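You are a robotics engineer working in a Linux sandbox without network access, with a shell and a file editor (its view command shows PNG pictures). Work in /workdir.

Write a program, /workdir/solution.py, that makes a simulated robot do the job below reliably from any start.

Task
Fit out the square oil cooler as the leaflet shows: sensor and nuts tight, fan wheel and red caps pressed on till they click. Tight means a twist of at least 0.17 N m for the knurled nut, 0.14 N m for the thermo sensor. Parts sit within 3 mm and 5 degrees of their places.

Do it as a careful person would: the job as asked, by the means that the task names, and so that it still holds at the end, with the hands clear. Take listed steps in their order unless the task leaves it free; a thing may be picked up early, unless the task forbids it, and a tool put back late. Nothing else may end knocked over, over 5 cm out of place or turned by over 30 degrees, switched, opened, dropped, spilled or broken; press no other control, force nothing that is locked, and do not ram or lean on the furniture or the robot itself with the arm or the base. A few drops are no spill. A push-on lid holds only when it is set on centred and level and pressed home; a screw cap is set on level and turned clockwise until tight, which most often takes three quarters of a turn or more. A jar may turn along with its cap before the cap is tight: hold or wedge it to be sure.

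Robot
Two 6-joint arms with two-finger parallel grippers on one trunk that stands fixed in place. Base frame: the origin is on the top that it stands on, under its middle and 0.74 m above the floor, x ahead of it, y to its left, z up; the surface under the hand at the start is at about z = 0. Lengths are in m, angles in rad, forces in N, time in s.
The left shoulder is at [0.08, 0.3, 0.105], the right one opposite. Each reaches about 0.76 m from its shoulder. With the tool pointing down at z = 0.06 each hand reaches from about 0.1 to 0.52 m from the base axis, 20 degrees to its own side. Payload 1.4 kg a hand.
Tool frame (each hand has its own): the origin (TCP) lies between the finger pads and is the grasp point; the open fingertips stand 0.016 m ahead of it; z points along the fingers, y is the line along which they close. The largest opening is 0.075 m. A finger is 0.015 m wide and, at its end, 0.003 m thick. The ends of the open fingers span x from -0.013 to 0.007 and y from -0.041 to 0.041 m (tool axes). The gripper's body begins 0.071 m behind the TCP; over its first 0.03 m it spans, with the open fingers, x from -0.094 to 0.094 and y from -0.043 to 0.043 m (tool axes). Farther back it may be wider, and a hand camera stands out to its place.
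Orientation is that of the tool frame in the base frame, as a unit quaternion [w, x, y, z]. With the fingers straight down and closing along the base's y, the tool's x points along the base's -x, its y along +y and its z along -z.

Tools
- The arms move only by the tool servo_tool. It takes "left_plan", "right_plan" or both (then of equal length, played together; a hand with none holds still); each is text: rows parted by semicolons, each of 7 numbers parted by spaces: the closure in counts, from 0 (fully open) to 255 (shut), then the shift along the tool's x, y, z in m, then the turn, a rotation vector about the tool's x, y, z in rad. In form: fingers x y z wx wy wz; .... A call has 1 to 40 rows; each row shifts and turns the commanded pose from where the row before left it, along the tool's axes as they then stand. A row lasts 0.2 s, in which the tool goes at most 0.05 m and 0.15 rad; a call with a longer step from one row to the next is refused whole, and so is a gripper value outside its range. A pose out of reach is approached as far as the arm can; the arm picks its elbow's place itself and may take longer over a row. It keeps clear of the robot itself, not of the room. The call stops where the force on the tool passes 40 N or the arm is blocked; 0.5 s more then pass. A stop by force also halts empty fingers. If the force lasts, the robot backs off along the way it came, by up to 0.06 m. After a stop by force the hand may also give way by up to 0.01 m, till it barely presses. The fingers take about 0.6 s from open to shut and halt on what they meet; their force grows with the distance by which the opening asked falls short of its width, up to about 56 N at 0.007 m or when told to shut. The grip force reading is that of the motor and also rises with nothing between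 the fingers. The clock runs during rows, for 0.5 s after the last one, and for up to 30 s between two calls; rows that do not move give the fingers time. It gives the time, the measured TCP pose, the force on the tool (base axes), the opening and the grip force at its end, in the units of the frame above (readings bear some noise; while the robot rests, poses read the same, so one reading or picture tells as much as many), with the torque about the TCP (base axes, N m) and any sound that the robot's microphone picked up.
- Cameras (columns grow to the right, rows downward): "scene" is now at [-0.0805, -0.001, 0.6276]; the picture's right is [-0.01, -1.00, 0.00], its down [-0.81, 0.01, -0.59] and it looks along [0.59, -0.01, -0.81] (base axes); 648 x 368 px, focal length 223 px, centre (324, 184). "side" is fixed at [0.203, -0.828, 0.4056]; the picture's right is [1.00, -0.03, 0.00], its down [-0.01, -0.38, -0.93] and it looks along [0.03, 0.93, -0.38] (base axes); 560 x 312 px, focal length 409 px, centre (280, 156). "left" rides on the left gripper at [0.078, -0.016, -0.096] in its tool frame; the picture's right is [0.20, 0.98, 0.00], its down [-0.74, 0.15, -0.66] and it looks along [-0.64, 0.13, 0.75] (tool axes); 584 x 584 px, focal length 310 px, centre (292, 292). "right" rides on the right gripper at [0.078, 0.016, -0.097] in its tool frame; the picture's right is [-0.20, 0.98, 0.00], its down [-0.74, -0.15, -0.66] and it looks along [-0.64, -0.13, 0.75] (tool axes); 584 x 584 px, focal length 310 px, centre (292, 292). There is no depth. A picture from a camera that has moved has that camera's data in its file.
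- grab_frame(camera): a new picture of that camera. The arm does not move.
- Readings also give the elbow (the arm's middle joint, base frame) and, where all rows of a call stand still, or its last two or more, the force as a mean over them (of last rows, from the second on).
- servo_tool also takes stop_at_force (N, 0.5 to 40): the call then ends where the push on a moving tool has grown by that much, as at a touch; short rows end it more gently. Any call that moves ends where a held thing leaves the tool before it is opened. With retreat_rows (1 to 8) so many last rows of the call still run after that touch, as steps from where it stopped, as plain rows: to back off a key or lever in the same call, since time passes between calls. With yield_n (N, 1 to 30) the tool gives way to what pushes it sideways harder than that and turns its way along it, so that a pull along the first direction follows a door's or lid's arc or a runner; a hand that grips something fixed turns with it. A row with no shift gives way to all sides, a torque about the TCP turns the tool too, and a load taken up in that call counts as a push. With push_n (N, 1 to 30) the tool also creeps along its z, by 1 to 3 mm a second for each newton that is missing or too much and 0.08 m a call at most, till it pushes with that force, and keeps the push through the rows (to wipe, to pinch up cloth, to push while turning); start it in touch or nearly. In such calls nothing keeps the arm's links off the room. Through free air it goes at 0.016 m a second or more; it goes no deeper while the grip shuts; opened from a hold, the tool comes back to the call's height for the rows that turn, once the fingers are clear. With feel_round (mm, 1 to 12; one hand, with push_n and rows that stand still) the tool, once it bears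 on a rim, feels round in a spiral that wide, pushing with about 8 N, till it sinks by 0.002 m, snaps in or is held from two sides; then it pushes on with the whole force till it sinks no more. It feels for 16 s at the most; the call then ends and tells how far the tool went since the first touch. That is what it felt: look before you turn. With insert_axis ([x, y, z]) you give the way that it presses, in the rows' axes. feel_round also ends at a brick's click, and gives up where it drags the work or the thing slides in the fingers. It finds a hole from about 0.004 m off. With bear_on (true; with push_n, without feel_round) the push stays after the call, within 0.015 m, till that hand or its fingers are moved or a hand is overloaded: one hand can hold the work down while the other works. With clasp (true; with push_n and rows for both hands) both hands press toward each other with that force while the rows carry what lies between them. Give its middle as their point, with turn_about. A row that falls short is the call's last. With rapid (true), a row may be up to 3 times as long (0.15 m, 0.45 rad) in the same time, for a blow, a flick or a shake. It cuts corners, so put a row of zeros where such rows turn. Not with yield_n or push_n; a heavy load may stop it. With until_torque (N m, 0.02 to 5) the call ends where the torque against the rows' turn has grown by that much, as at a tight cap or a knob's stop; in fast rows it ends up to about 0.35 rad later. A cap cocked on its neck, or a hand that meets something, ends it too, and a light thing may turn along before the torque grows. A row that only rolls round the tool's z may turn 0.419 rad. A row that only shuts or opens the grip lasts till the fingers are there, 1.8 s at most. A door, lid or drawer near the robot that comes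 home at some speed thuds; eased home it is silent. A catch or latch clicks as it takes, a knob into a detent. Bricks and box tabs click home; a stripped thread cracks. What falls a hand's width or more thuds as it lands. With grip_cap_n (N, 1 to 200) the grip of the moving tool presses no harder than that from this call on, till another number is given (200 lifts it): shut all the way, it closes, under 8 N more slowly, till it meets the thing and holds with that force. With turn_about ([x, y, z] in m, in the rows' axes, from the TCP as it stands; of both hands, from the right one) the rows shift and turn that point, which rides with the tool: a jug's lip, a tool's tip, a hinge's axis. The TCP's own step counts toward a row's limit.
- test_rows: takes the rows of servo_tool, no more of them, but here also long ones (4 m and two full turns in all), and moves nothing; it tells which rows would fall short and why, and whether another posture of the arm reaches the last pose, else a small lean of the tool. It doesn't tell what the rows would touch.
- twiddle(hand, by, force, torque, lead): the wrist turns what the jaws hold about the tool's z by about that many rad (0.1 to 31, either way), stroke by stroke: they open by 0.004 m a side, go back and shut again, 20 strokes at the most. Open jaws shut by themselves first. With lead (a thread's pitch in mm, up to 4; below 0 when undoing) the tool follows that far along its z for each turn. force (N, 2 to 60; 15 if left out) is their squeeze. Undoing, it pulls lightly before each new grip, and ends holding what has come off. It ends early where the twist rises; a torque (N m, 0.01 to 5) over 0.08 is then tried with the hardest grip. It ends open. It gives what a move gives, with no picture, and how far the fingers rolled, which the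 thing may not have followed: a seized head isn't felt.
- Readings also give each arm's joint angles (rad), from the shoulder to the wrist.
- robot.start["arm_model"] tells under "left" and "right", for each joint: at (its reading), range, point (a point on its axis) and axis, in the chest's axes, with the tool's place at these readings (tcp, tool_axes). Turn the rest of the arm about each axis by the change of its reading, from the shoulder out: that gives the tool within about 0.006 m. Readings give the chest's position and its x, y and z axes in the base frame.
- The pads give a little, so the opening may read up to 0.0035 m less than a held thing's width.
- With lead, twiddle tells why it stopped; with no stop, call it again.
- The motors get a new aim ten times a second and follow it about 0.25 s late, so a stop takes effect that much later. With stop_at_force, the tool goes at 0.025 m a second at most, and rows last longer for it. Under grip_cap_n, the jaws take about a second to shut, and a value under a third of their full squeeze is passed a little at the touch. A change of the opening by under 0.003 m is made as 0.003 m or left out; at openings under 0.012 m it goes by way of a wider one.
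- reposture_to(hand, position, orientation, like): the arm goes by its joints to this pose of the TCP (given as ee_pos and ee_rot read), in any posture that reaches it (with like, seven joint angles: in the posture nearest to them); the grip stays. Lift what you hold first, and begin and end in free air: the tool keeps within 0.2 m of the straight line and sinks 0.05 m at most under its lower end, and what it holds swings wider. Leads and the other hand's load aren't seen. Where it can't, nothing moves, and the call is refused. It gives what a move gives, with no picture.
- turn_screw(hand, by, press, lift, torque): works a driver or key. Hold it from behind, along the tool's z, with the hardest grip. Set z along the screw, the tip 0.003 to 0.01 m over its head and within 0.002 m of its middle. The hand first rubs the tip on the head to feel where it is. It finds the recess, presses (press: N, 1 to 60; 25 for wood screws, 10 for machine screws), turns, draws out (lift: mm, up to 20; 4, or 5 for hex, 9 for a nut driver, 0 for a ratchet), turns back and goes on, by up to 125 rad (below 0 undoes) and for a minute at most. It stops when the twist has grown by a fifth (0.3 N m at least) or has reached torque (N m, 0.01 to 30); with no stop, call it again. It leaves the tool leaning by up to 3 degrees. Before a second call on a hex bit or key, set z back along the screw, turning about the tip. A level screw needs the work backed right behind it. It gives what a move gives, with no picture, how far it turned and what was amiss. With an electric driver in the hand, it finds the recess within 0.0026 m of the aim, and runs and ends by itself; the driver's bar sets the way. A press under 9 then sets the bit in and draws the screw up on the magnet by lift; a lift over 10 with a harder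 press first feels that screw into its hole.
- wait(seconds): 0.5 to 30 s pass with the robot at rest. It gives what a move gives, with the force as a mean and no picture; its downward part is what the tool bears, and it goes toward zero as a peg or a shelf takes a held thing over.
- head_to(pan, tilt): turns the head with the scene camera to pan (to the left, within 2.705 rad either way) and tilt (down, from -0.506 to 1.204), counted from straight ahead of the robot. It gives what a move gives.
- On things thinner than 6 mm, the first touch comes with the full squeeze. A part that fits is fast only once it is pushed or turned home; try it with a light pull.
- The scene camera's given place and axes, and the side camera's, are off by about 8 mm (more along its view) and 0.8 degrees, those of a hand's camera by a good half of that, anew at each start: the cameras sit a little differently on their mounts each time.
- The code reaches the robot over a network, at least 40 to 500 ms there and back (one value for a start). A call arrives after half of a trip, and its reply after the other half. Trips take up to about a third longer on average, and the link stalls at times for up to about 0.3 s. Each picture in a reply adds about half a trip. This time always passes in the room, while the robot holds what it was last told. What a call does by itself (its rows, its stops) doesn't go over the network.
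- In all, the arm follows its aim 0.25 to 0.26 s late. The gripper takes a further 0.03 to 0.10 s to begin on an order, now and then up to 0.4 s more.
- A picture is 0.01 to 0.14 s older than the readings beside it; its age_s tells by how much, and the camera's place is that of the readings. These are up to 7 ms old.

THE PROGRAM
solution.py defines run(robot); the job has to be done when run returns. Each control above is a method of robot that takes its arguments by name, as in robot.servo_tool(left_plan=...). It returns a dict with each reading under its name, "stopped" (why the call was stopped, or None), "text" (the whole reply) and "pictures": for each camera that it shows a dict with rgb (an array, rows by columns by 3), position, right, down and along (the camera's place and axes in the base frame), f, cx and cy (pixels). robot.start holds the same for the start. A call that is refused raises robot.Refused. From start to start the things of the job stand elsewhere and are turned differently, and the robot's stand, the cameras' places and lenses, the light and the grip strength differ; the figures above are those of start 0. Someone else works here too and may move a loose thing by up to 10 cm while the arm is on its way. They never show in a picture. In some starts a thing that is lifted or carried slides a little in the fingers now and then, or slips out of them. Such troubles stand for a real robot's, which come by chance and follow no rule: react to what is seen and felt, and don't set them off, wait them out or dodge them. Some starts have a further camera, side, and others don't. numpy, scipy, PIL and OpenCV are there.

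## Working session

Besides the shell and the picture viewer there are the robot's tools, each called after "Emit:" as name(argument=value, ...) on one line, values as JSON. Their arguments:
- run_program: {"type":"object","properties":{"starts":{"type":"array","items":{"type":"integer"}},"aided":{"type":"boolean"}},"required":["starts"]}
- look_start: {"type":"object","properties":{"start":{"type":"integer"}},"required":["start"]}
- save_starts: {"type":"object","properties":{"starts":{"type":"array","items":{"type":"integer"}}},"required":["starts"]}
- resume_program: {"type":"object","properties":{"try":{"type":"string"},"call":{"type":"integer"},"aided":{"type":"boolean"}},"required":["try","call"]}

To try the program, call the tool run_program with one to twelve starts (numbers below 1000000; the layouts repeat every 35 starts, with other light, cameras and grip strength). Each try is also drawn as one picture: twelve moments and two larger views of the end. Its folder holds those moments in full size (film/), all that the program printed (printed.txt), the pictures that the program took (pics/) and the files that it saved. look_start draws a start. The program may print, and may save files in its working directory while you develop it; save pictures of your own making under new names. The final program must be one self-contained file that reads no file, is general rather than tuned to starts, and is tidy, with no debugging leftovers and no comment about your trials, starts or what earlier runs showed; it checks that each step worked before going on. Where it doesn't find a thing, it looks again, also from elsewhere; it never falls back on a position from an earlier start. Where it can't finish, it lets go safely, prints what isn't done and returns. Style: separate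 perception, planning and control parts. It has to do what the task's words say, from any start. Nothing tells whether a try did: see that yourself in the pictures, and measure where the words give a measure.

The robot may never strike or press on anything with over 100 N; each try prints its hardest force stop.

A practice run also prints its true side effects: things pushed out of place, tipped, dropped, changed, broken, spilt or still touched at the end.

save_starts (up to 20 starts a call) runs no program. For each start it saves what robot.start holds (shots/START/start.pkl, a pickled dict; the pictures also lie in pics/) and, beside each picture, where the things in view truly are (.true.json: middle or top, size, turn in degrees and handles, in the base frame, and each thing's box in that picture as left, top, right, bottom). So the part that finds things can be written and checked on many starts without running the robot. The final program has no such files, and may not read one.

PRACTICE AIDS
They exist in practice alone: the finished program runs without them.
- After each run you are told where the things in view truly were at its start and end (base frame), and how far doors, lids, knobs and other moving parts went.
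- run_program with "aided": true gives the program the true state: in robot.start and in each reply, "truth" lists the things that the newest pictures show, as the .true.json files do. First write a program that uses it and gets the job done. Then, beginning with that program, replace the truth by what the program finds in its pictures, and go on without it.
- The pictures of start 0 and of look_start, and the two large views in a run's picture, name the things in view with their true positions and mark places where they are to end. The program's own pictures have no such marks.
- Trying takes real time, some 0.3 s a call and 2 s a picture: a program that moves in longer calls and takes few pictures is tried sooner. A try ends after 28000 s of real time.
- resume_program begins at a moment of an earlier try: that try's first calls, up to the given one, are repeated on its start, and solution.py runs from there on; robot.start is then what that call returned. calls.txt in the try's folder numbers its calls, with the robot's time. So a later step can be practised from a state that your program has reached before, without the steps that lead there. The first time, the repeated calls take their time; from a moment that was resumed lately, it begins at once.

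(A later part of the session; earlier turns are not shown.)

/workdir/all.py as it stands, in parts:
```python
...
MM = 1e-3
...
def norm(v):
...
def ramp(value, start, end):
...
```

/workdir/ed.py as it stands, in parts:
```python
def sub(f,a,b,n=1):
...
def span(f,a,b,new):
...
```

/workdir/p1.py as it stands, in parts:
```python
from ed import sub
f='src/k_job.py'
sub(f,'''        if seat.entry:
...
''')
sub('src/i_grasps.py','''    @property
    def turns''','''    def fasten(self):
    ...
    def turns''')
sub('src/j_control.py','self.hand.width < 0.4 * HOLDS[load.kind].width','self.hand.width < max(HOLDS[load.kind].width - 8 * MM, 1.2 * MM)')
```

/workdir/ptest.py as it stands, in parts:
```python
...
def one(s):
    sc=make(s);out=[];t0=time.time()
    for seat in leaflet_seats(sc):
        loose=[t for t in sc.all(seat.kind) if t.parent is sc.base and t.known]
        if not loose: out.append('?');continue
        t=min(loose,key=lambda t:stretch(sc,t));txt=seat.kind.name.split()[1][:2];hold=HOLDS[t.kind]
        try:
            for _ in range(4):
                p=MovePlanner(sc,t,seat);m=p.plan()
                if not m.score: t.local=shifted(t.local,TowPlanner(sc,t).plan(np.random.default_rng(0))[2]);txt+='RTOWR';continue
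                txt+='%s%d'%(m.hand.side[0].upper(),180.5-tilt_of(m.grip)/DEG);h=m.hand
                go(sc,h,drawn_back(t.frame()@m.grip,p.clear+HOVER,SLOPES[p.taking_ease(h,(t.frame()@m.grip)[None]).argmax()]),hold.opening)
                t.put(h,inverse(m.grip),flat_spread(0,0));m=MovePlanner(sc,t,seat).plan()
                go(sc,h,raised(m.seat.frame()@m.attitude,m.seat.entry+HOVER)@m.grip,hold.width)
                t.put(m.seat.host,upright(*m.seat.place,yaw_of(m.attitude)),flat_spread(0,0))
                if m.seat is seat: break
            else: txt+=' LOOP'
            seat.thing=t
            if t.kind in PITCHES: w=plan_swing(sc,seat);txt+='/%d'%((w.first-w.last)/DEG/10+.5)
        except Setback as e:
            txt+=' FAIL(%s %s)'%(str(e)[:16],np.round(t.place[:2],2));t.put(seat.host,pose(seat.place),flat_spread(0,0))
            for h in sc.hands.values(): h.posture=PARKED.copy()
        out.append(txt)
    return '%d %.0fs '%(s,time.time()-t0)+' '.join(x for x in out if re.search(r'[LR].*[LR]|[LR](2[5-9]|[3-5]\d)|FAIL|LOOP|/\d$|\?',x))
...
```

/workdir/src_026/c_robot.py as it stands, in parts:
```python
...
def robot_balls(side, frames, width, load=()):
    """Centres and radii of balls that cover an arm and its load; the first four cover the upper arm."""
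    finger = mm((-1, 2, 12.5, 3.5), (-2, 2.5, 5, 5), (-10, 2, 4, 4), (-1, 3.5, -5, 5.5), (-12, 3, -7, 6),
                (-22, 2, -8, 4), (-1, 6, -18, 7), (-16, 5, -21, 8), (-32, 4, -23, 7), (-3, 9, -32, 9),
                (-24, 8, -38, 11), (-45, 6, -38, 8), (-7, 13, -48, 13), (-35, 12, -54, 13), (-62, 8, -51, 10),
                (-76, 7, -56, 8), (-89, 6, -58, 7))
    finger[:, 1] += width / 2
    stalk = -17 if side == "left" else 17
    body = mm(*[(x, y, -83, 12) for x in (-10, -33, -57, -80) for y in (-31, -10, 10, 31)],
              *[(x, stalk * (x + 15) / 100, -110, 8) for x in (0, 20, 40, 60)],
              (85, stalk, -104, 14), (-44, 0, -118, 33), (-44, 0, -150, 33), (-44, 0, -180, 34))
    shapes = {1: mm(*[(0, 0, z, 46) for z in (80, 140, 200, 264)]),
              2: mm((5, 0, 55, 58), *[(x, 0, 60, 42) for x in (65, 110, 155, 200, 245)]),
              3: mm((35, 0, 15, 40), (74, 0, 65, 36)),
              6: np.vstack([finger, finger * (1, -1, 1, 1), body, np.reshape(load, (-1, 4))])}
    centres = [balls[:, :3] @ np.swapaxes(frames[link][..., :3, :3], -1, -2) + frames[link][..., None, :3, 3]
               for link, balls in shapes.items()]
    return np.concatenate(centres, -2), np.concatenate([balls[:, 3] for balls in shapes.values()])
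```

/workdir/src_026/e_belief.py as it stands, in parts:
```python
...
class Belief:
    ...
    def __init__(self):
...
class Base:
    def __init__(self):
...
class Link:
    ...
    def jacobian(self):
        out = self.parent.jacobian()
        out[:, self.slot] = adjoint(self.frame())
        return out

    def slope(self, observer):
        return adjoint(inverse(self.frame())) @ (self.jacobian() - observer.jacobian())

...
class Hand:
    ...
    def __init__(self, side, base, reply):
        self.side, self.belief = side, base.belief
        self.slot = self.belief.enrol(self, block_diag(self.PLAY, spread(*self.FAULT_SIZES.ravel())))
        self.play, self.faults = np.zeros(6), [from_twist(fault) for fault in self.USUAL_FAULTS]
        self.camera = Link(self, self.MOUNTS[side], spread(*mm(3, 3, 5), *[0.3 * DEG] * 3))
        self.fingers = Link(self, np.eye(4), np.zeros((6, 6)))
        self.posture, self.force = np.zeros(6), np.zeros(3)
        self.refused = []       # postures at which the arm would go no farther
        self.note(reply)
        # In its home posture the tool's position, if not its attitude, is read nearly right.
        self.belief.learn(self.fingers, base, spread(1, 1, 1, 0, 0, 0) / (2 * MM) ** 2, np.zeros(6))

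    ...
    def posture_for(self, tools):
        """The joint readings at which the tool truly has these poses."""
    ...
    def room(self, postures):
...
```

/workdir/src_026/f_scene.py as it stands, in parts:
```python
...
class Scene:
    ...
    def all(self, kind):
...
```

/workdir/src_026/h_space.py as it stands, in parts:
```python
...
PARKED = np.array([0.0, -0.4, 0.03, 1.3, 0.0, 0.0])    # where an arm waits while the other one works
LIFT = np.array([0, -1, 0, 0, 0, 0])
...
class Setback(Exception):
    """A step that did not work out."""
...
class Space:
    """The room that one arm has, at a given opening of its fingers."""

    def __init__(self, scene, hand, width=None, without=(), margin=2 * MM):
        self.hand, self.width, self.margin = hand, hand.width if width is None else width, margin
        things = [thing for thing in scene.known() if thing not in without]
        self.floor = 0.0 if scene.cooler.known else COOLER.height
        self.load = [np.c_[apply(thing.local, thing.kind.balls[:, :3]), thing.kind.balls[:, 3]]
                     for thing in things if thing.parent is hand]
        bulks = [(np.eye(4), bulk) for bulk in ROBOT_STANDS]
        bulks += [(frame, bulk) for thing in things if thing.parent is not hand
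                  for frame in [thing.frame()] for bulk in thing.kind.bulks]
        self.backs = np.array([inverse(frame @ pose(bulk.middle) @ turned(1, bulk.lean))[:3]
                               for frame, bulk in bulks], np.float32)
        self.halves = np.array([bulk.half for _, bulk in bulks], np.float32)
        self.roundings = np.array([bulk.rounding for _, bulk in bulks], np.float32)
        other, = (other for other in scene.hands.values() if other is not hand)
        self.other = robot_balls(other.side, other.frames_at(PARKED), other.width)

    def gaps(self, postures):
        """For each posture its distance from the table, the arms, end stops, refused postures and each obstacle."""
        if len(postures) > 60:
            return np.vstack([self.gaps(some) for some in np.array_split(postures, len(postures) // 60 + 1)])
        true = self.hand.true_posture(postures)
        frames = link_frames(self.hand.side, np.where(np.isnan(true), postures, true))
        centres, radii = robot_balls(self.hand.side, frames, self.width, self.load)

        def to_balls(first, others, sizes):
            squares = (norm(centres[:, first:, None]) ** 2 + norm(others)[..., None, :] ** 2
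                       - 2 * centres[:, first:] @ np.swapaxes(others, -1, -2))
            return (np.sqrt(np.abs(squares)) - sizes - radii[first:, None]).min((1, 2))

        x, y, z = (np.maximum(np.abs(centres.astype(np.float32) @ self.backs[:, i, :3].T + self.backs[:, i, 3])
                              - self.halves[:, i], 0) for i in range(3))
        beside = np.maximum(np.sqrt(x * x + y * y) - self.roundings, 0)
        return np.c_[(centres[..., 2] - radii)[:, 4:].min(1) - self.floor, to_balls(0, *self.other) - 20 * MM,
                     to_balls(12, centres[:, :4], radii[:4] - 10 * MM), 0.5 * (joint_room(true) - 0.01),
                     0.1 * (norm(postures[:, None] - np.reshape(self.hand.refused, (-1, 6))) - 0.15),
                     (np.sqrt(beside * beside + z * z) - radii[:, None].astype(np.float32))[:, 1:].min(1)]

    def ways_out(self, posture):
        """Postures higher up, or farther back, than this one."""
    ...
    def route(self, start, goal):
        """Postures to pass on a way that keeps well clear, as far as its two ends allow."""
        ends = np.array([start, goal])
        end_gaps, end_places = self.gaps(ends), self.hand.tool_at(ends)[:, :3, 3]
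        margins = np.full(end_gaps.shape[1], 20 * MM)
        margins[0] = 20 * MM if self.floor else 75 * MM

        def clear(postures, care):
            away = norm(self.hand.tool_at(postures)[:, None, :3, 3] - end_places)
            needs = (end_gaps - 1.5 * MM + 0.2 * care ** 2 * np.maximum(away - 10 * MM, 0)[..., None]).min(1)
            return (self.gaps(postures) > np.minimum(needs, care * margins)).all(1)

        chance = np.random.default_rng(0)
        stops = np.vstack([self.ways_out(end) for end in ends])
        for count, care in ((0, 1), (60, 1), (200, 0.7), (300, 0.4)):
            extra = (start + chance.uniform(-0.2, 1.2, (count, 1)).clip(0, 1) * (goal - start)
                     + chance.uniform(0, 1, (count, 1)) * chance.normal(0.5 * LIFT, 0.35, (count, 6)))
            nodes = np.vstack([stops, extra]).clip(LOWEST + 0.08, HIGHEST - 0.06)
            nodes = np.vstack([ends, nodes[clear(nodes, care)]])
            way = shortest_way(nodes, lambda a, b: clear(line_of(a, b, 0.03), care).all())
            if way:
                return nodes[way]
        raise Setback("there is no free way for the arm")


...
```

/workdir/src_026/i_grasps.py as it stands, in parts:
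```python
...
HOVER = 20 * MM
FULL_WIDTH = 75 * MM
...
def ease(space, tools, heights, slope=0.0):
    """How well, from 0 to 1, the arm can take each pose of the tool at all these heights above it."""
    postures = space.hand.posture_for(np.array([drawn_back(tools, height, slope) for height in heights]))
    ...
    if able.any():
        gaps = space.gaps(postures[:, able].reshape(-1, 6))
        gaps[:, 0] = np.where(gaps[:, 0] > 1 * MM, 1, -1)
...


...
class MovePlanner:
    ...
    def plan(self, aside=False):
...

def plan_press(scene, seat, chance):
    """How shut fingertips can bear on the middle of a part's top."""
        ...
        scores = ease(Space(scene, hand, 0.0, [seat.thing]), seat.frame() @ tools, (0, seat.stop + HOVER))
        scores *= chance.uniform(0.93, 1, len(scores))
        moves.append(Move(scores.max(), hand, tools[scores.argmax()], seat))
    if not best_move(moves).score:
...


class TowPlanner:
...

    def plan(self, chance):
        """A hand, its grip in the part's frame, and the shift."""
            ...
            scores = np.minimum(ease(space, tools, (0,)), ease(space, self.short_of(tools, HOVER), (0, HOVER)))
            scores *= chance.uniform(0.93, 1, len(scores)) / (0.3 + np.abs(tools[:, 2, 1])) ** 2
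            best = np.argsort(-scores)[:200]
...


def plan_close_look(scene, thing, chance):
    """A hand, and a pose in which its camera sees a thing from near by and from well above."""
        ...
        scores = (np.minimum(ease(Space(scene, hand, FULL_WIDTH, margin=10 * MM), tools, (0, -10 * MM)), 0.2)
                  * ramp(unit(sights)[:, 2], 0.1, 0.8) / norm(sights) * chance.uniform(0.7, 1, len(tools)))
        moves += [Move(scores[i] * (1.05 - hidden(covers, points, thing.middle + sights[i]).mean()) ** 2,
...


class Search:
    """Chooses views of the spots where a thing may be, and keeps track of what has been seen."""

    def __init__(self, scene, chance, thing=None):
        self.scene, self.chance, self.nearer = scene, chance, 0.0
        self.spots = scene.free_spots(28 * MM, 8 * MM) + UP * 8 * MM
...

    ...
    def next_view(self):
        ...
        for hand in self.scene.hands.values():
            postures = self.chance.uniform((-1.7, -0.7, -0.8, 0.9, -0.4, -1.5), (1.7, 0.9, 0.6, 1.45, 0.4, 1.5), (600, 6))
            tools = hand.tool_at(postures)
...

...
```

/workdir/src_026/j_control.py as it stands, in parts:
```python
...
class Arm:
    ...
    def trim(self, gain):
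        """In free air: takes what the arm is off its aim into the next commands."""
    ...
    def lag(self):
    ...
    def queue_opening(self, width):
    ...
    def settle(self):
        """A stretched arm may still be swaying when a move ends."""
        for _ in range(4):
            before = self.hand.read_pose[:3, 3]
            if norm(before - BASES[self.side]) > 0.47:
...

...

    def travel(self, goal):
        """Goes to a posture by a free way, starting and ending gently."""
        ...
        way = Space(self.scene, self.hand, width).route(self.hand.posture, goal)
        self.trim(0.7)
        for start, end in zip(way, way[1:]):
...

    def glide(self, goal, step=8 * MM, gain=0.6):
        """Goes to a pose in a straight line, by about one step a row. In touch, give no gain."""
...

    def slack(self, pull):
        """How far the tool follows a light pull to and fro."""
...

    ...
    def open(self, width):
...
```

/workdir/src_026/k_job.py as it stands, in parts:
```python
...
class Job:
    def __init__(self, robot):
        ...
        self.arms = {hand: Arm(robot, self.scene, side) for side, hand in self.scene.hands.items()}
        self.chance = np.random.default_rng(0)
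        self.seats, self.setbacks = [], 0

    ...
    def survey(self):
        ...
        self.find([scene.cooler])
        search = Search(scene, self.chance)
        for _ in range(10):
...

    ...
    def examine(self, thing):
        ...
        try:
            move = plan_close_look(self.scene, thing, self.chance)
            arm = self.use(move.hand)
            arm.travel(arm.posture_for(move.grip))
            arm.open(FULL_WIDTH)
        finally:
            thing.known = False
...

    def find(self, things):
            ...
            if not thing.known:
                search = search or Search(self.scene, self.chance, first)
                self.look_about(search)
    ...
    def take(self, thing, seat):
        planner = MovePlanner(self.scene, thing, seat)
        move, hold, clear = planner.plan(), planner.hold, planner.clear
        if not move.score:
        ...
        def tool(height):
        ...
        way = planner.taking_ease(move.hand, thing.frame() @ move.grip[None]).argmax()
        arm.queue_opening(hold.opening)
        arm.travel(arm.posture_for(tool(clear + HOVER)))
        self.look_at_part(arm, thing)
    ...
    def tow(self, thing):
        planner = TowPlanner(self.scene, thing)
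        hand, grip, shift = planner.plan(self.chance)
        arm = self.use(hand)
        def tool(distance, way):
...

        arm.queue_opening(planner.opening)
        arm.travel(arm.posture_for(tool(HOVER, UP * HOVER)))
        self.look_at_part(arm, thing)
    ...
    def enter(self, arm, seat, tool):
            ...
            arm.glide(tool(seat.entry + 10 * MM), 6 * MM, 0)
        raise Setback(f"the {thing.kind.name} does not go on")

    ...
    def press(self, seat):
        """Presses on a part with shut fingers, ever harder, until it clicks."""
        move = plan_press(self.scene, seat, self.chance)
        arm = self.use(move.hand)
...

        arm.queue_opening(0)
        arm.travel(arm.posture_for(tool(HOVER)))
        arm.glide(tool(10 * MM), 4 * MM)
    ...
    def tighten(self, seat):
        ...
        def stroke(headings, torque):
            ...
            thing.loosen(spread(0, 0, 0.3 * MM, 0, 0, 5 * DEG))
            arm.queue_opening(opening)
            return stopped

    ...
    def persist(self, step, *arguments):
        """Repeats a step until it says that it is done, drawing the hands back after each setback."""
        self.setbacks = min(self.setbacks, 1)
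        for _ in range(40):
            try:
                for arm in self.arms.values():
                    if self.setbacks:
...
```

```bash
cd /workdir && cat ed.py && cat src/f_scene.py && ./ctx.sh 026_start93 "did not get hold" 1 16 0; echo -----; ./ctx.sh 026_start99 "did not get hold" 1 18 0
```

```text
def sub(f,a,b,n=1):
    s=open(f).read();assert a in s,(f,a);open(f,'w').write(s.replace(a,b) if n==0 else s.replace(a,b,n))
def span(f,a,b,new):
    s=open(f).read();i=s.index(a);j=s.index(b,i);open(f,'w').write(s[:i]+new+s[j:])
class View:
    """A picture with its camera. It holds until the camera, or what it shows, moves."""
    FAINT, SOME, ENOUGH, PLENTY = 0.37, 0.45, 0.5, 0.68      # shares of an outline that lie on edges

    def __init__(self, scene, camera, picture):
        self.scene, self.camera, self.picture = scene, camera, picture

    def robot_covers(self):
        covers, back = [], inverse(self.camera.frame())
        for hand in self.scene.hands.values():
            if hand.camera is self.camera:
                covers.append((gripper_blocks(hand.width), back @ hand.frame()))
            else:
                covers.append(([Balls(*robot_balls(hand.side, hand.frames, hand.width))], back))
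        return covers

    def covers(self, thing, guess):
        """The solids that may stand between the camera and a thing."""
        def cone(kind, frame):
            middle = apply(frame, kind.middle)
            size = np.hypot(kind.radius, kind.height / 2) / norm(middle)
            return unit(middle), np.arcsin(size) if size < 1 else np.pi

        covers, (way, width) = self.robot_covers(), cone(thing.kind, guess)
        for other in self.scene.known(thing is self.scene.cooler):
            frame = other.frame(self.camera)
            other_way, other_width = cone(other.kind, frame)
            if other is not thing and way @ other_way > np.cos(min(np.pi, width + other_width)):
                covers.append((other.kind.solids, frame))
        return covers

    def share(self, thing):
        guess = thing.frame(self.camera)
        return Outline(self.picture, thing.kind.solids, guess, self.covers(thing, guess)).share

    def match(self, thing, doubt):
        guess = thing.frame(self.camera)
        doubt = doubt + spread(*[0.7 * MM] * 3, *[0.2 * DEG] * 3)
        covers = self.covers(thing, guess)
        fit = fit_outline(self.picture, thing.kind.solids, guess, doubt, covers)
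        fit.support /= thing.kind.clarity
        if thing.kind is COOLER and fit.support > self.ENOUGH:
            marks = [Outline(self.picture, cooler_marks(), fit.frame @ turned(2, yaw), covers) for yaw in (0, np.pi)]
            if min(map(len, marks)) > 40 and marks[1].support() > max(marks[0].support() + 0.1, 0.4):
                fit.support = 0.4
        return fit

    def accept(self, link, fit, size, roughness):
        """Learns from a fit, allowing for the faults of an outline of that size."""
        eye, size = inverse(fit.frame)[:3, 3], size * np.sqrt(fit.share)
        faults = spread(1, 1, 1, *[1.3 / size] * 3)
        faults[:3, :3] += np.outer(eye, eye) / size ** 2
        damping = np.linalg.inv(np.eye(6) + fit.information @ faults * roughness ** 2)
        link.belief.learn(link, self.camera, damping @ fit.information, damping @ fit.pull)

    def locate(self, thing, leeway=None, least=SOME, share=0.05):
        """Whether the thing is where it is believed to be, or within a leeway. Refines the belief."""
        if leeway is None:
            leeway = thing.drift(5 * MM, 4 * DEG * bool(thing.kind.folds or thing.tipped))
        doubt = 1.5 * thing.doubt(self.camera)
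        fit = self.match(thing, doubt)
        found = fit.support > least and fit.share > share and fit.surprise < 5
        if leeway.any() and fit.share and (fit.support < self.PLENTY or fit.surprise > 4):
            other = self.match(thing, doubt + leeway)
            better = other.merit > fit.merit + 0.03 / np.sqrt(fit.share) or fit.surprise > 4 or not found
            if better and other.support > least + 0.05 and other.share > 0.15 and other.surprise < 5:
                fit, found = other, True
                thing.loosen(leeway)
        if found:
            self.accept(thing, fit, thing.kind.radius, thing.kind.roughness)
        return found

    def review(self, reach, skip=()):
        """Locates the things on the bench that are in plain view, and forgets those that are gone."""
        for thing in self.scene.known():
            away = norm(thing.frame(self.camera)[:3, 3])
            if thing.parent is self.scene.base and thing not in skip and away < min(reach, 50 * thing.kind.radius):
                share = self.share(thing)
                if share > 0.3 and not self.locate(thing) and share > 0.6 and thing.kind in PARTS + CLUTTER:
                    thing.known = False


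class Scene:
    def __init__(self, robot):
        self.robot, self.base = robot, Base()
        self.hands = {side: Hand(side, self.base, robot.start) for side in BASES}
        self.head = Link(self.base, np.eye(4), np.zeros((6, 6)))
        self.head_camera = Link(self.head, np.eye(4), spread(*mm(6, 6, 10), *[0.6 * DEG] * 3))
        self.things = [Thing(kind, self.base) for kind in KINDS for _ in range(kind.count)]
        self.bench, self.cooler = self.all(BENCH) + self.all(COOLER)
        self.pictures = {name: Picture(robot.start["pictures"][name]) for name in ("scene", *BASES)}
        for hand in self.hands.values():
            self.calibrate(hand)

    def all(self, kind):
        return [thing for thing in self.things if thing.kind is kind]

    def known(self, riders=False):
        """The things whose places are known; if asked, also those that ride on a lost cooler."""
        return [thing for thing in self.things
                if thing.known and (riders or self.cooler.known or not isinstance(thing.parent, Thing))]

    def loose(self, kind):
        return [thing for thing in self.all(kind) if thing.parent is self.base]

    def note_fall(self, thing):
        """Like things that are not known cannot be told from the fallen one, so they count as fallen too."""
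        thing.pass_to(self.base)
        thing.known = False
        for other in self.loose(thing.kind):
            other.fallen |= not other.known

    def note(self, reply):
        for hand in self.hands.values():
            hand.note(reply)

    def view(self, name):
        if name in self.hands:
            return View(self, self.hands[name].camera, self.pictures[name])
        self.head.local = self.pictures[name].read_pose
        return View(self, self.head_camera, self.pictures[name])

    def look(self, name):
        self.pictures[name] = Picture(self.robot.grab_frame(camera=name)["pictures"][name])
        return self.view(name)

    def calibrate(self, hand):
        """Learns how a hand's camera sits from how it sees the open fingers."""
        view, fingers = self.view(hand.side), hand.fingers
        fit = fit_outline(view.picture, finger_outline(hand.width), fingers.frame(hand.camera),
                          fingers.doubt(hand.camera))
        if fit.support > 0.7:
            view.accept(fingers, fit, 40 * MM, 0.15 * MM)

    def clearance(self, spots, without=()):
        """How far spots on the bench are from the nearest thing that stands on it."""
        return np.min([bulk.distance(spots) for bulk in ROBOT_STANDS]
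                      + [thing.distance(spots) for thing in self.known()
                         if thing.parent is self.base and thing not in without], 0)

    def free_spots(self, step, room, without=()):
        middle, half = BENCH_TOP.middle, BENCH_TOP.half - room
        grid = np.mgrid[-half[0]:half[0]:step, -half[1]:half[1]:step, :1].reshape(3, -1).T
        spots = apply(self.bench.frame(), grid + middle) * (1, 1, 0)
        return spots[self.clearance(spots, without) > room]

    def spots_on_cooler(self, step, height):
        grid = np.mgrid[-0.133:0.136:step, -0.081:0.084:step, :1].reshape(3, -1).T
        return apply(raised(self.cooler.frame(), height), grid)


#355 l wait 1 {'seconds': 0.5} p [550.7 527.8 40.7] F [-5.1,-2.3,-1.1] w 58.0 0.0  lag [-0.4 -1.9 -0.8]
#356 l 3 p [551.5 529.4 31.7] F [6.4,1.4,3.8] w 58.0 0.1 
#357 l wait 1 {'seconds': 0.5} p [551.5 529.5 31.7] F [6.5,2.6,2.7] w 58.0 0.0  lag [0.4 -0.2 -5.9]
#358 l 1 p [550.5 528.2 32. ] F [-0.2,-0.4,-0.4] w 58.0 0.1 
#359 l wait 1 {'seconds': 0.5} p [550.6 528.7 31.8] F [-1.2,-1.5,-1.2] w 58.0 0.0  lag [-0.1 -0.4 -4.7]
#360 l 1 p [548.7 528.5 36.4] F [2.2,-0.5,-0.2] w 58.0 0.0 
#361 l wait 1 {'seconds': 0.5} p [548.7 528.3 36.2] F [-1.6,-1.1,-0.6] w 58.0 0.1  lag [-1.9 -0.7 -0. ]
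#362 l 1 p [549.6 528.9 31. ] F [-2.3,-2.4,-0.6] w 58.0 0.0 
#363 l wait 1 {'seconds': 0.5} p [549.7 529. 31.3] F [0.5,-0.6,0.4] w 58.0 0.0  lag [-0.9 0. -4.9]
#364 l 1 p [549.7 529. 31.3] F [0.2,-0.4,0.4] w 58.0 0.0 
#365 l 3 p [541.3 522.2 65.3] F [4.6,3.0,1.5] w 58.0 0.0 
PRINT Setback: the fingers did not get hold of the fan wheel.
-----
 knurled nut ok 0.62 1.00 sur 3.3 d[-0.1 -0.1 -0.1] (578.8 43.6 -0.1 t 0.0 0.0 yaw -0.0) true [578. 44.] z[0. 16.] tilt 0
#33 r 8 p [653.7 13.1 30.7] F [-7.9,-4.3,-0.2] w 38.9 0.0 
#34 l wait 1 {'seconds': 0.5} p [291.3 301. 274.8] F [-0.2,-0.5,1.5] w 74.9 0.1  lag [-0.1 0.1 -0.4]
#35 r 3 p [652.7 13.6 21.6] F [-8.7,-5.8,0.6] w 38.9 0.0 
#36 l wait 1 {'seconds': 0.5} p [291.2 301.5 274.7] F [0.2,-0.8,1.0] w 74.9 0.0  lag [-0.5 -0.6 -5.6]
#37 r 1 p [653.7 13.8 21. ] F [4.4,3.5,2.3] w 38.9 0.1 
#38 l wait 1 {'seconds': 0.5} p [291.2 301.5 274.6] F [0.1,0.0,0.3] w 74.9 0.1  lag [0.5 -0. -5.9]
#39 r 1 p [653.3 14.7 21. ] F [-2.7,-2.2,-0.9] w 38.9 0.1 
#40 l wait 1 {'seconds': 0.5} p [291.1 301.5 274.6] F [0.7,-0.2,-1.1] w 74.9 0.1  lag [0.4 0.8 -5.3]
#41 r 1 p [653.2 14.8 21.2] F [-2.7,-1.4,-1.5] w 38.9 0.0 
#42 l wait 1 {'seconds': 0.5} p [291.1 301.5 274.6] F [-0.3,0.2,0.3] w 74.9 0.1  lag [0.2 0.8 -5.1]
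#43 r 1 p [653.1 14.8 21.4] F [-0.7,-1.5,-0.9] w 38.9 0.1 
#44 r 5 p [603. 8.7 71.3] F [6.1,5.1,0.9] w 38.9 0.1 
PRINT Setback: the fingers did not get hold of the thermo sensor.
```

```bash
cd /workdir && cat > p2.py <<'E'
from ed import *
import re
H,J,K,I,F,C='src/h_space.py','src/j_control.py','src/k_job.py','src/i_grasps.py','src/f_scene.py','src/c_robot.py'
# scene-level chance
sub(F,"        self.robot, self.base = robot, Base()\n","        self.robot, self.base, self.chance = robot, Base(), np.random.default_rng(0)\n")
sub(K,"        self.chance = np.random.default_rng(0)\n","")
sub(K,"Search(scene, self.chance)","Search(scene)")
sub(K,"Search(self.scene, self.chance, first)","Search(self.scene, first)")
sub(K,"plan_close_look(self.scene, thing, self.chance)","plan_close_look(self.scene, thing)")
sub(K,"planner.plan(self.chance)","planner.plan()")
sub(K,"plan_press(self.scene, seat, self.chance)","plan_press(self.scene, seat)")
sub(I,"def plan_press(scene, seat, chance)","def plan_press(scene, seat)")
sub(I,"        scores *= chance.uniform(0.93, 1, len(scores))\n","        scores *= scene.chance.uniform(0.93, 1, len(scores))\n")
sub(I,"    def plan(self, chance):","    def plan(self):")
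sub(I,"scores *= chance.uniform(0.93, 1, len(scores)) /","scores *= self.scene.chance.uniform(0.93, 1, len(scores)) /")
sub(I,"def plan_close_look(scene, thing, chance)","def plan_close_look(scene, thing)")
sub(I,"* chance.uniform(0.7, 1, len(tools))","* scene.chance.uniform(0.7, 1, len(tools))")
sub(I,"    def __init__(self, scene, chance, thing=None):\n        self.scene, self.chance, self.nearer = scene, chance, 0.0","    def __init__(self, scene, thing=None):\n        self.scene, self.nearer = scene, 0.0")
sub(I,"            postures = self.chance.uniform((-1.7, -0.7, -0.8, 0.9, -0.4, -1.5), (1.7, 0.9, 0.6, 1.45, 0.4, 1.5), (600, 6))",
"            postures = self.scene.chance.uniform(*self.POSTURES, (600, 6))")
sub(I,'''and keeps track of what has been seen."""
''','''and keeps track of what has been seen."""
    POSTURES = (-1.7, -0.7, -0.8, 0.9, -0.4, -1.5), (1.7, 0.9, 0.6, 1.45, 0.4, 1.5)
''')
sub(H,"        self.hand, self.width, self.margin = hand, hand.width if width is None else width, margin\n",
"        self.hand, self.margin, self.chance = hand, margin, scene.chance\n        self.width = hand.width if width is None else width\n")
span(H,"        chance = np.random.default_rng(0)","            nodes = np.vstack([stops, extra])",'''        stops = np.vstack([self.ways_out(end) for end in ends])
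        for count, care in ((0, 1), (60, 1), (0, 0.7), (100, 0.7), (0, 0.4), (100, 0.4), (300, 0.4), (30, 0.15)):
            extra = (start + self.chance.uniform(-0.2, 1.2, (count, 1)).clip(0, 1) * (goal - start)
                     + self.chance.uniform(0, 1, (count, 1)) * self.chance.normal(0.5 * LIFT, 0.35, (count, 6)))
''')
# shoulder
sub(C,"the first four cover the upper arm","the first five cover the upper arm")
sub(C,"shapes = {1: mm(*[(0, 0, z, 46)","shapes = {1: mm((25, 0, 45, 38), *[(0, 0, z, 46)")
sub(H,"(centres[..., 2] - radii)[:, 4:]","(centres[..., 2] - radii)[:, 5:]")
sub(H,"to_balls(12, centres[:, :4], radii[:4] - 10 * MM)","to_balls(13, centres[:, :5], radii[:5] - 10 * MM)")
sub(H,".astype(np.float32))[:, 1:].min(1)]",".astype(np.float32))[:, 2:].min(1)]")
# opening
span(J,"    def travel(self, goal):","        self.trim(0.7)",'''    def change_opening(self, width):
        """Opens or shuts the empty fingers, at the nearest place where nothing is in their way."""
        spaces = [Space(self.scene, self.hand, step) for step in np.linspace(self.hand.width, width, 6)]
        postures = np.vstack([self.hand.posture, spaces[0].ways_out(self.hand.posture), PARKED])
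        gaps = np.array([space.gaps(postures) for space in spaces])
        first = (gaps > np.minimum(gaps[0, 0] - 1 * MM, 6 * MM)).all((0, 2)).argmax()
        if first:
            self.travel(postures[first])
        self.open(width)

    def travel(self, goal, width=None):
        """Goes to a posture by a free way, starting and ending gently, if asked with the fingers at a width."""
        if width is not None:
            self.change_opening(width)
        way = Space(self.scene, self.hand).route(self.hand.posture, goal)
''')
span(J,"        for _ in range(4):\n            self.glide(goal, step)","    def slack",'''        for enough in mm(2, 2, 2.5, 3, 3.5, 4, 4.5):
            self.glide(goal, step)
            if norm(self.lag()) < enough:
                break

''')
sub(K,"            arm.travel(arm.posture_for(move.grip))\n            arm.open(FULL_WIDTH)\n","            arm.travel(arm.posture_for(move.grip), FULL_WIDTH)\n")
sub(K,"        arm.queue_opening(hold.opening)\n        arm.travel(arm.posture_for(tool(clear + HOVER)))","        arm.travel(arm.posture_for(tool(clear + HOVER)), hold.opening)")
sub(K,"        arm.queue_opening(planner.opening)\n        arm.travel(arm.posture_for(tool(HOVER, UP * HOVER)))","        arm.travel(arm.posture_for(tool(HOVER, UP * HOVER)), planner.opening)")
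sub(K,"        arm.queue_opening(0)\n        arm.travel(arm.posture_for(tool(HOVER)))","        arm.travel(arm.posture_for(tool(HOVER)), 0.0)")
sub(K,"        arm.queue_opening(opening)\n        arm.travel(arm.posture_for(tool(swing.home, clear)))","        arm.travel(arm.posture_for(tool(swing.home, clear)), opening)")
sub(K,'''        raise Setback(f"the {thing.kind.name} does not go on")''','''        arm.hand.refused.append(arm.hand.posture)
        raise Setback(f"the {thing.kind.name} does not go on")''')
sub(K,'''        self.setbacks = min(self.setbacks, 1)
''','''        self.setbacks = min(self.setbacks, 1)
        for hand in self.arms:
            hand.refused.clear()
''')
sub('src/e_belief.py',"# postures at which the arm would go no farther","# postures that have failed in the present step")
sub('ptest.py',".plan(np.random.default_rng(0))",".plan()")
E
python3 p2.py && grep -n "robot_balls\|queue_opening" src/*.py && cp ptest.out ptest_old.out; time python3 ptest.py > ptest.out; cat ptest.out
```

```text
src/c_robot.py:6:def robot_balls(side, frames, width, load=()):
src/f_scene.py:14:                covers.append(([Balls(*robot_balls(hand.side, hand.frames, hand.width))], back))
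src/h_space.py:44:        self.other = robot_balls(other.side, other.frames_at(PARKED), other.width)
src/h_space.py:52:        centres, radii = robot_balls(self.hand.side, frames, self.width, self.load)
src/j_control.py:47:    def queue_opening(self, width):
src/j_control.py:163:        self.queue_opening(width)
src/j_control.py:167:        self.queue_opening(0)
src/k_job.py:355:            arm.queue_opening(opening)
Still running in the background as job /tmp/bash_jobs.1000/099c9af43a8e (pid 11610).
```

```bash
cd /workdir && cat ptest.out | cut -c1-200; echo; grep -c . ptest_old.out; grep -E "FAIL|LOOP" ptest_old.out | cut -c1-200
```

```text
0 20s guR25 nuR0L10/24
1 27s spR30L15 nuR0L10/20 nuR0L10/23
2 76s spR0L10 spR0L10 spR20L10 whL30L5 nuR25L10/23
3 29s spL15L10 spR20L10 whL40L5 nuR10L10/19
4 30s seR10L0/14 spR5L10 spR5L10 spR30R10 nuR40R10/18
5 42s spR25L10 whL35L5 nuR0L15/14 nuR15L10/24 nuR0L10/23 nuR20L10/23
6 33s seR30L5/16 spR0L10 spR5L15 nuR5L10/21 nuR0L10/23 nuR30L15/15
7 67s seR45L0/13 whL55L5 nuR20L10/24 nuR35L10/24
8 35s spR0L10 spR0L10 spR40L10 nuR10L10/23
9 25s spR49L10 spR25L10 whL40L5 nuR25L10/20
10 34s seR20L0/14 spR5L10 spR10L10 nuR0L10/23 nuR0L10/23 nuR0L10/18
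11 97s caL20L5 spL25 spR5L10 spR10L10 spR5L10 nuL20/8 nuR51L10/23
12 34s spR0L10 spR0L10 whL30L5 nuR0L10/23 nuR5L10/23 nuR49L10/19
13 34s spR35L10 nuR10L10/23
14 33s spR47R15 spR0L10 spR35L15 whL25L5 nuR0L10/24 nuR30L15/16
15 29s spR30L10 spR5L10 nuR5L10/23 nuR25L10/18
16 52s spR10L10 spR0L10 nuR5L10/19
17 38s spR5L10 spR0L10 spR5L10 whL30L5 nuR10L10/23 nuR0L10/23 nuR25L10/20
18 122s seR5L0/14 spR0L10 spR0L10 spR10L20 nuR10L10/24 nuR0L10/18 nuR0L20/13
19 44s seR47L5/21 spR0L10 spR5L10 whL25L5 nuR30L10/24
20 20s seR5L5/11 spR10L10 spR10L10 nuR0L10/23
21 37s spR45L15 nuR0L10/23 nuR0L10/23 nuR35L15/14
22 21s spR5L10 spR10L15 nuR35L10/23 nuR25L15/15
23 31s spR0L10 spR0L10 spR40L10 whL25L5 nuR5L10/24 nuR15L15/17
24 14s nuR5L15/23
25 40s spR0L10 spR45L15 nuR10L10/23 nuR49L15/17
26 29s caL35L5 spL30L15 whRTOWRL55L5
27 36s spR5L10 nuR45L10/23 nuR20L10/23
28 22s whL40L5 nuR0L10/23 nuRTOWRR45L10/23
29 27s seR53L10/13 whL25L5 nuR47L10/19 nuR25L10/19
30 44s spR30L10 whL49L5
31 90s spR0L20 spR0L10 spR5L10 nuR10L15/12 nuR10L10/23 nuR25L10/23
32 40s spR5L10 spR25L15 nuR0L10/21 nuR0L10/23 nuR0L15/15
33 23s seR15L0/20 nuR5L10/20
34 60s spR0L10 spR20L10 whL25L5 nuR0L10/23 nuR10L10/24 nuR35L10/23

35
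26 33s caL30L5 spL25L15 wh FAIL(there is no way  [0.62 0.82])
28 32s whL40L5 nuR0L10/23 nu FAIL(there is no way  [0.7  0.04])
```

```bash
cd /workdir && cat > p3.py <<'E'
from ed import *
H,J,K,I,F,C='src/h_space.py','src/j_control.py','src/k_job.py','src/i_grasps.py','src/f_scene.py','src/c_robot.py'
span(I,"        gaps = space.gaps(postures[:, able]","    return out\n\n\nPITCHES",'''        gaps = space.gaps(postures[:, able].reshape(-1, 6)).reshape(len(heights), able.sum(), -1).min(0)
        trust = np.where(gaps[:, Space.FAILED] < 0, 0.1, 1)
        gaps[:, Space.FAILED] = 1
        gaps[:, Space.BENCH] = np.where(gaps[:, Space.BENCH] > 1 * MM, 1, -1)
        gaps[:, Space.OTHER_ARM] -= 15 * MM
        slant = np.arccos(-tools[able][:, 2, 2].clip(-1, 1))
        elbow, roll = postures[0][able][:, [2, 5]].T
        out[able] = (trust * np.sqrt(ramp(gaps.min(1), space.margin, 16 * MM)) * ramp(room[able], -0.05, 0.09)
                     * ramp(elbow, -1.4, -0.9) * (1 - 0.12 * np.abs(roll)) / (1 + (slant / 0.7) ** 2))
''')
sub(H,'''at a given opening of its fingers."""
''','''at a given opening of its fingers."""
    BENCH, OTHER_ARM, OWN_ARM, END_STOPS, FAILED = range(5)     # the first columns of the gaps
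''')
sub(H,"For each posture its distance from the table, the arms, end stops, refused postures and each obstacle.","For each posture its distance from the bench, the arms, end stops, failed postures and each obstacle.")
for f in (H,J,K,'src/e_belief.py'):
    s=open(f).read();open(f,'w').write(s.replace('.refused','.failed'))
E
python3 p3.py; cat lint.py; python3 -c "import lib"; python3 lint.py; cut -d' ' -f2 ptest_old.out | tr '\n' ' '
```

```text
"""poor man's pyflakes on all.py"""
import ast,builtins,dis,types,re,collections
import lib,numpy as np
src=open('all.py').read();tree=ast.parse(src);code=compile(src,'all.py','exec');G={};exec(code,G)
used=set()
def walk(c):
    ins=list(dis.get_instructions(c))
    for i in ins:
        if i.opname in('LOAD_GLOBAL','LOAD_NAME'):
            used.add(i.argval)
            if i.opname=='LOAD_GLOBAL' and i.argval not in G and not hasattr(builtins,i.argval): print('undefined',i.argval,i.positions.lineno)
    for k in c.co_consts:
        if isinstance(k,types.CodeType): walk(k)
walk(code)
print('unused globals',[g for g in G if g not in used and not g.startswith('__')])
stored={n.attr for n in ast.walk(tree) if isinstance(n,ast.Attribute) and isinstance(n.ctx,ast.Store)}
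for c in ast.walk(tree):
    if isinstance(c,ast.ClassDef):
        for n in c.body:
            if isinstance(n,ast.FunctionDef): stored.add(n.name)
            else: stored|={x.id for x in ast.walk(n) if isinstance(x,ast.Name) and isinstance(x.ctx,ast.Store)}
loaded={n.attr for n in ast.walk(tree) if isinstance(n,ast.Attribute) and isinstance(n.ctx,ast.Load) and not(isinstance(n.value,ast.Name) and n.value.id in('np','cv2'))}
print('unknown attrs',sorted(a for a in loaded-stored if not any(hasattr(t,a) for t in(np.ndarray,list,dict,set,str,np.linalg,np.random.Generator,G['Rotation']))))
print('unused attrs',sorted(a for a in stored-loaded if not a.startswith('__')))
for f in ast.walk(tree):
    if isinstance(f,ast.FunctionDef):
        st={n.id for n in ast.walk(f) if isinstance(n,ast.Name) and isinstance(n.ctx,ast.Store)}|{a.arg for a in f.args.args};ld={n.id for n in ast.walk(f) if isinstance(n,ast.Name) and isinstance(n.ctx,ast.Load)}
        if st-ld-{'_','self'}: print('unused in',f.name,st-ld-{'_','self'})
print('long',[i+1 for i,l in enumerate(src.split('\n')) if len(l)>120],'lines',src.count('\n'))
unused globals ['run']
unknown attrs ['Refused', 'default_rng', 'equations', 'grab_frame', 'groupby', 'head_to', 'islice', 'product', 'query_pairs', 'servo_tool', 'start', 'wait']
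unused attrs ['END_STOPS', 'OWN_ARM']
unused in strokes {'eye'}
unused in hides {'points', 'eye'}
unused in hides {'points', 'eye'}
unused in hides {'points', 'eye'}
unused in strokes {'eye'}
long [966, 1302, 1458, 1609, 1698, 1757] lines 2561
16s 21s 60s 23s 30s 50s 37s 78s 30s 28s 40s 89s 32s 39s 34s 34s 54s 38s 110s 50s 24s 51s 41s 59s 25s 85s 33s 63s 32s 64s 76s 215s 71s 42s 93s 
```

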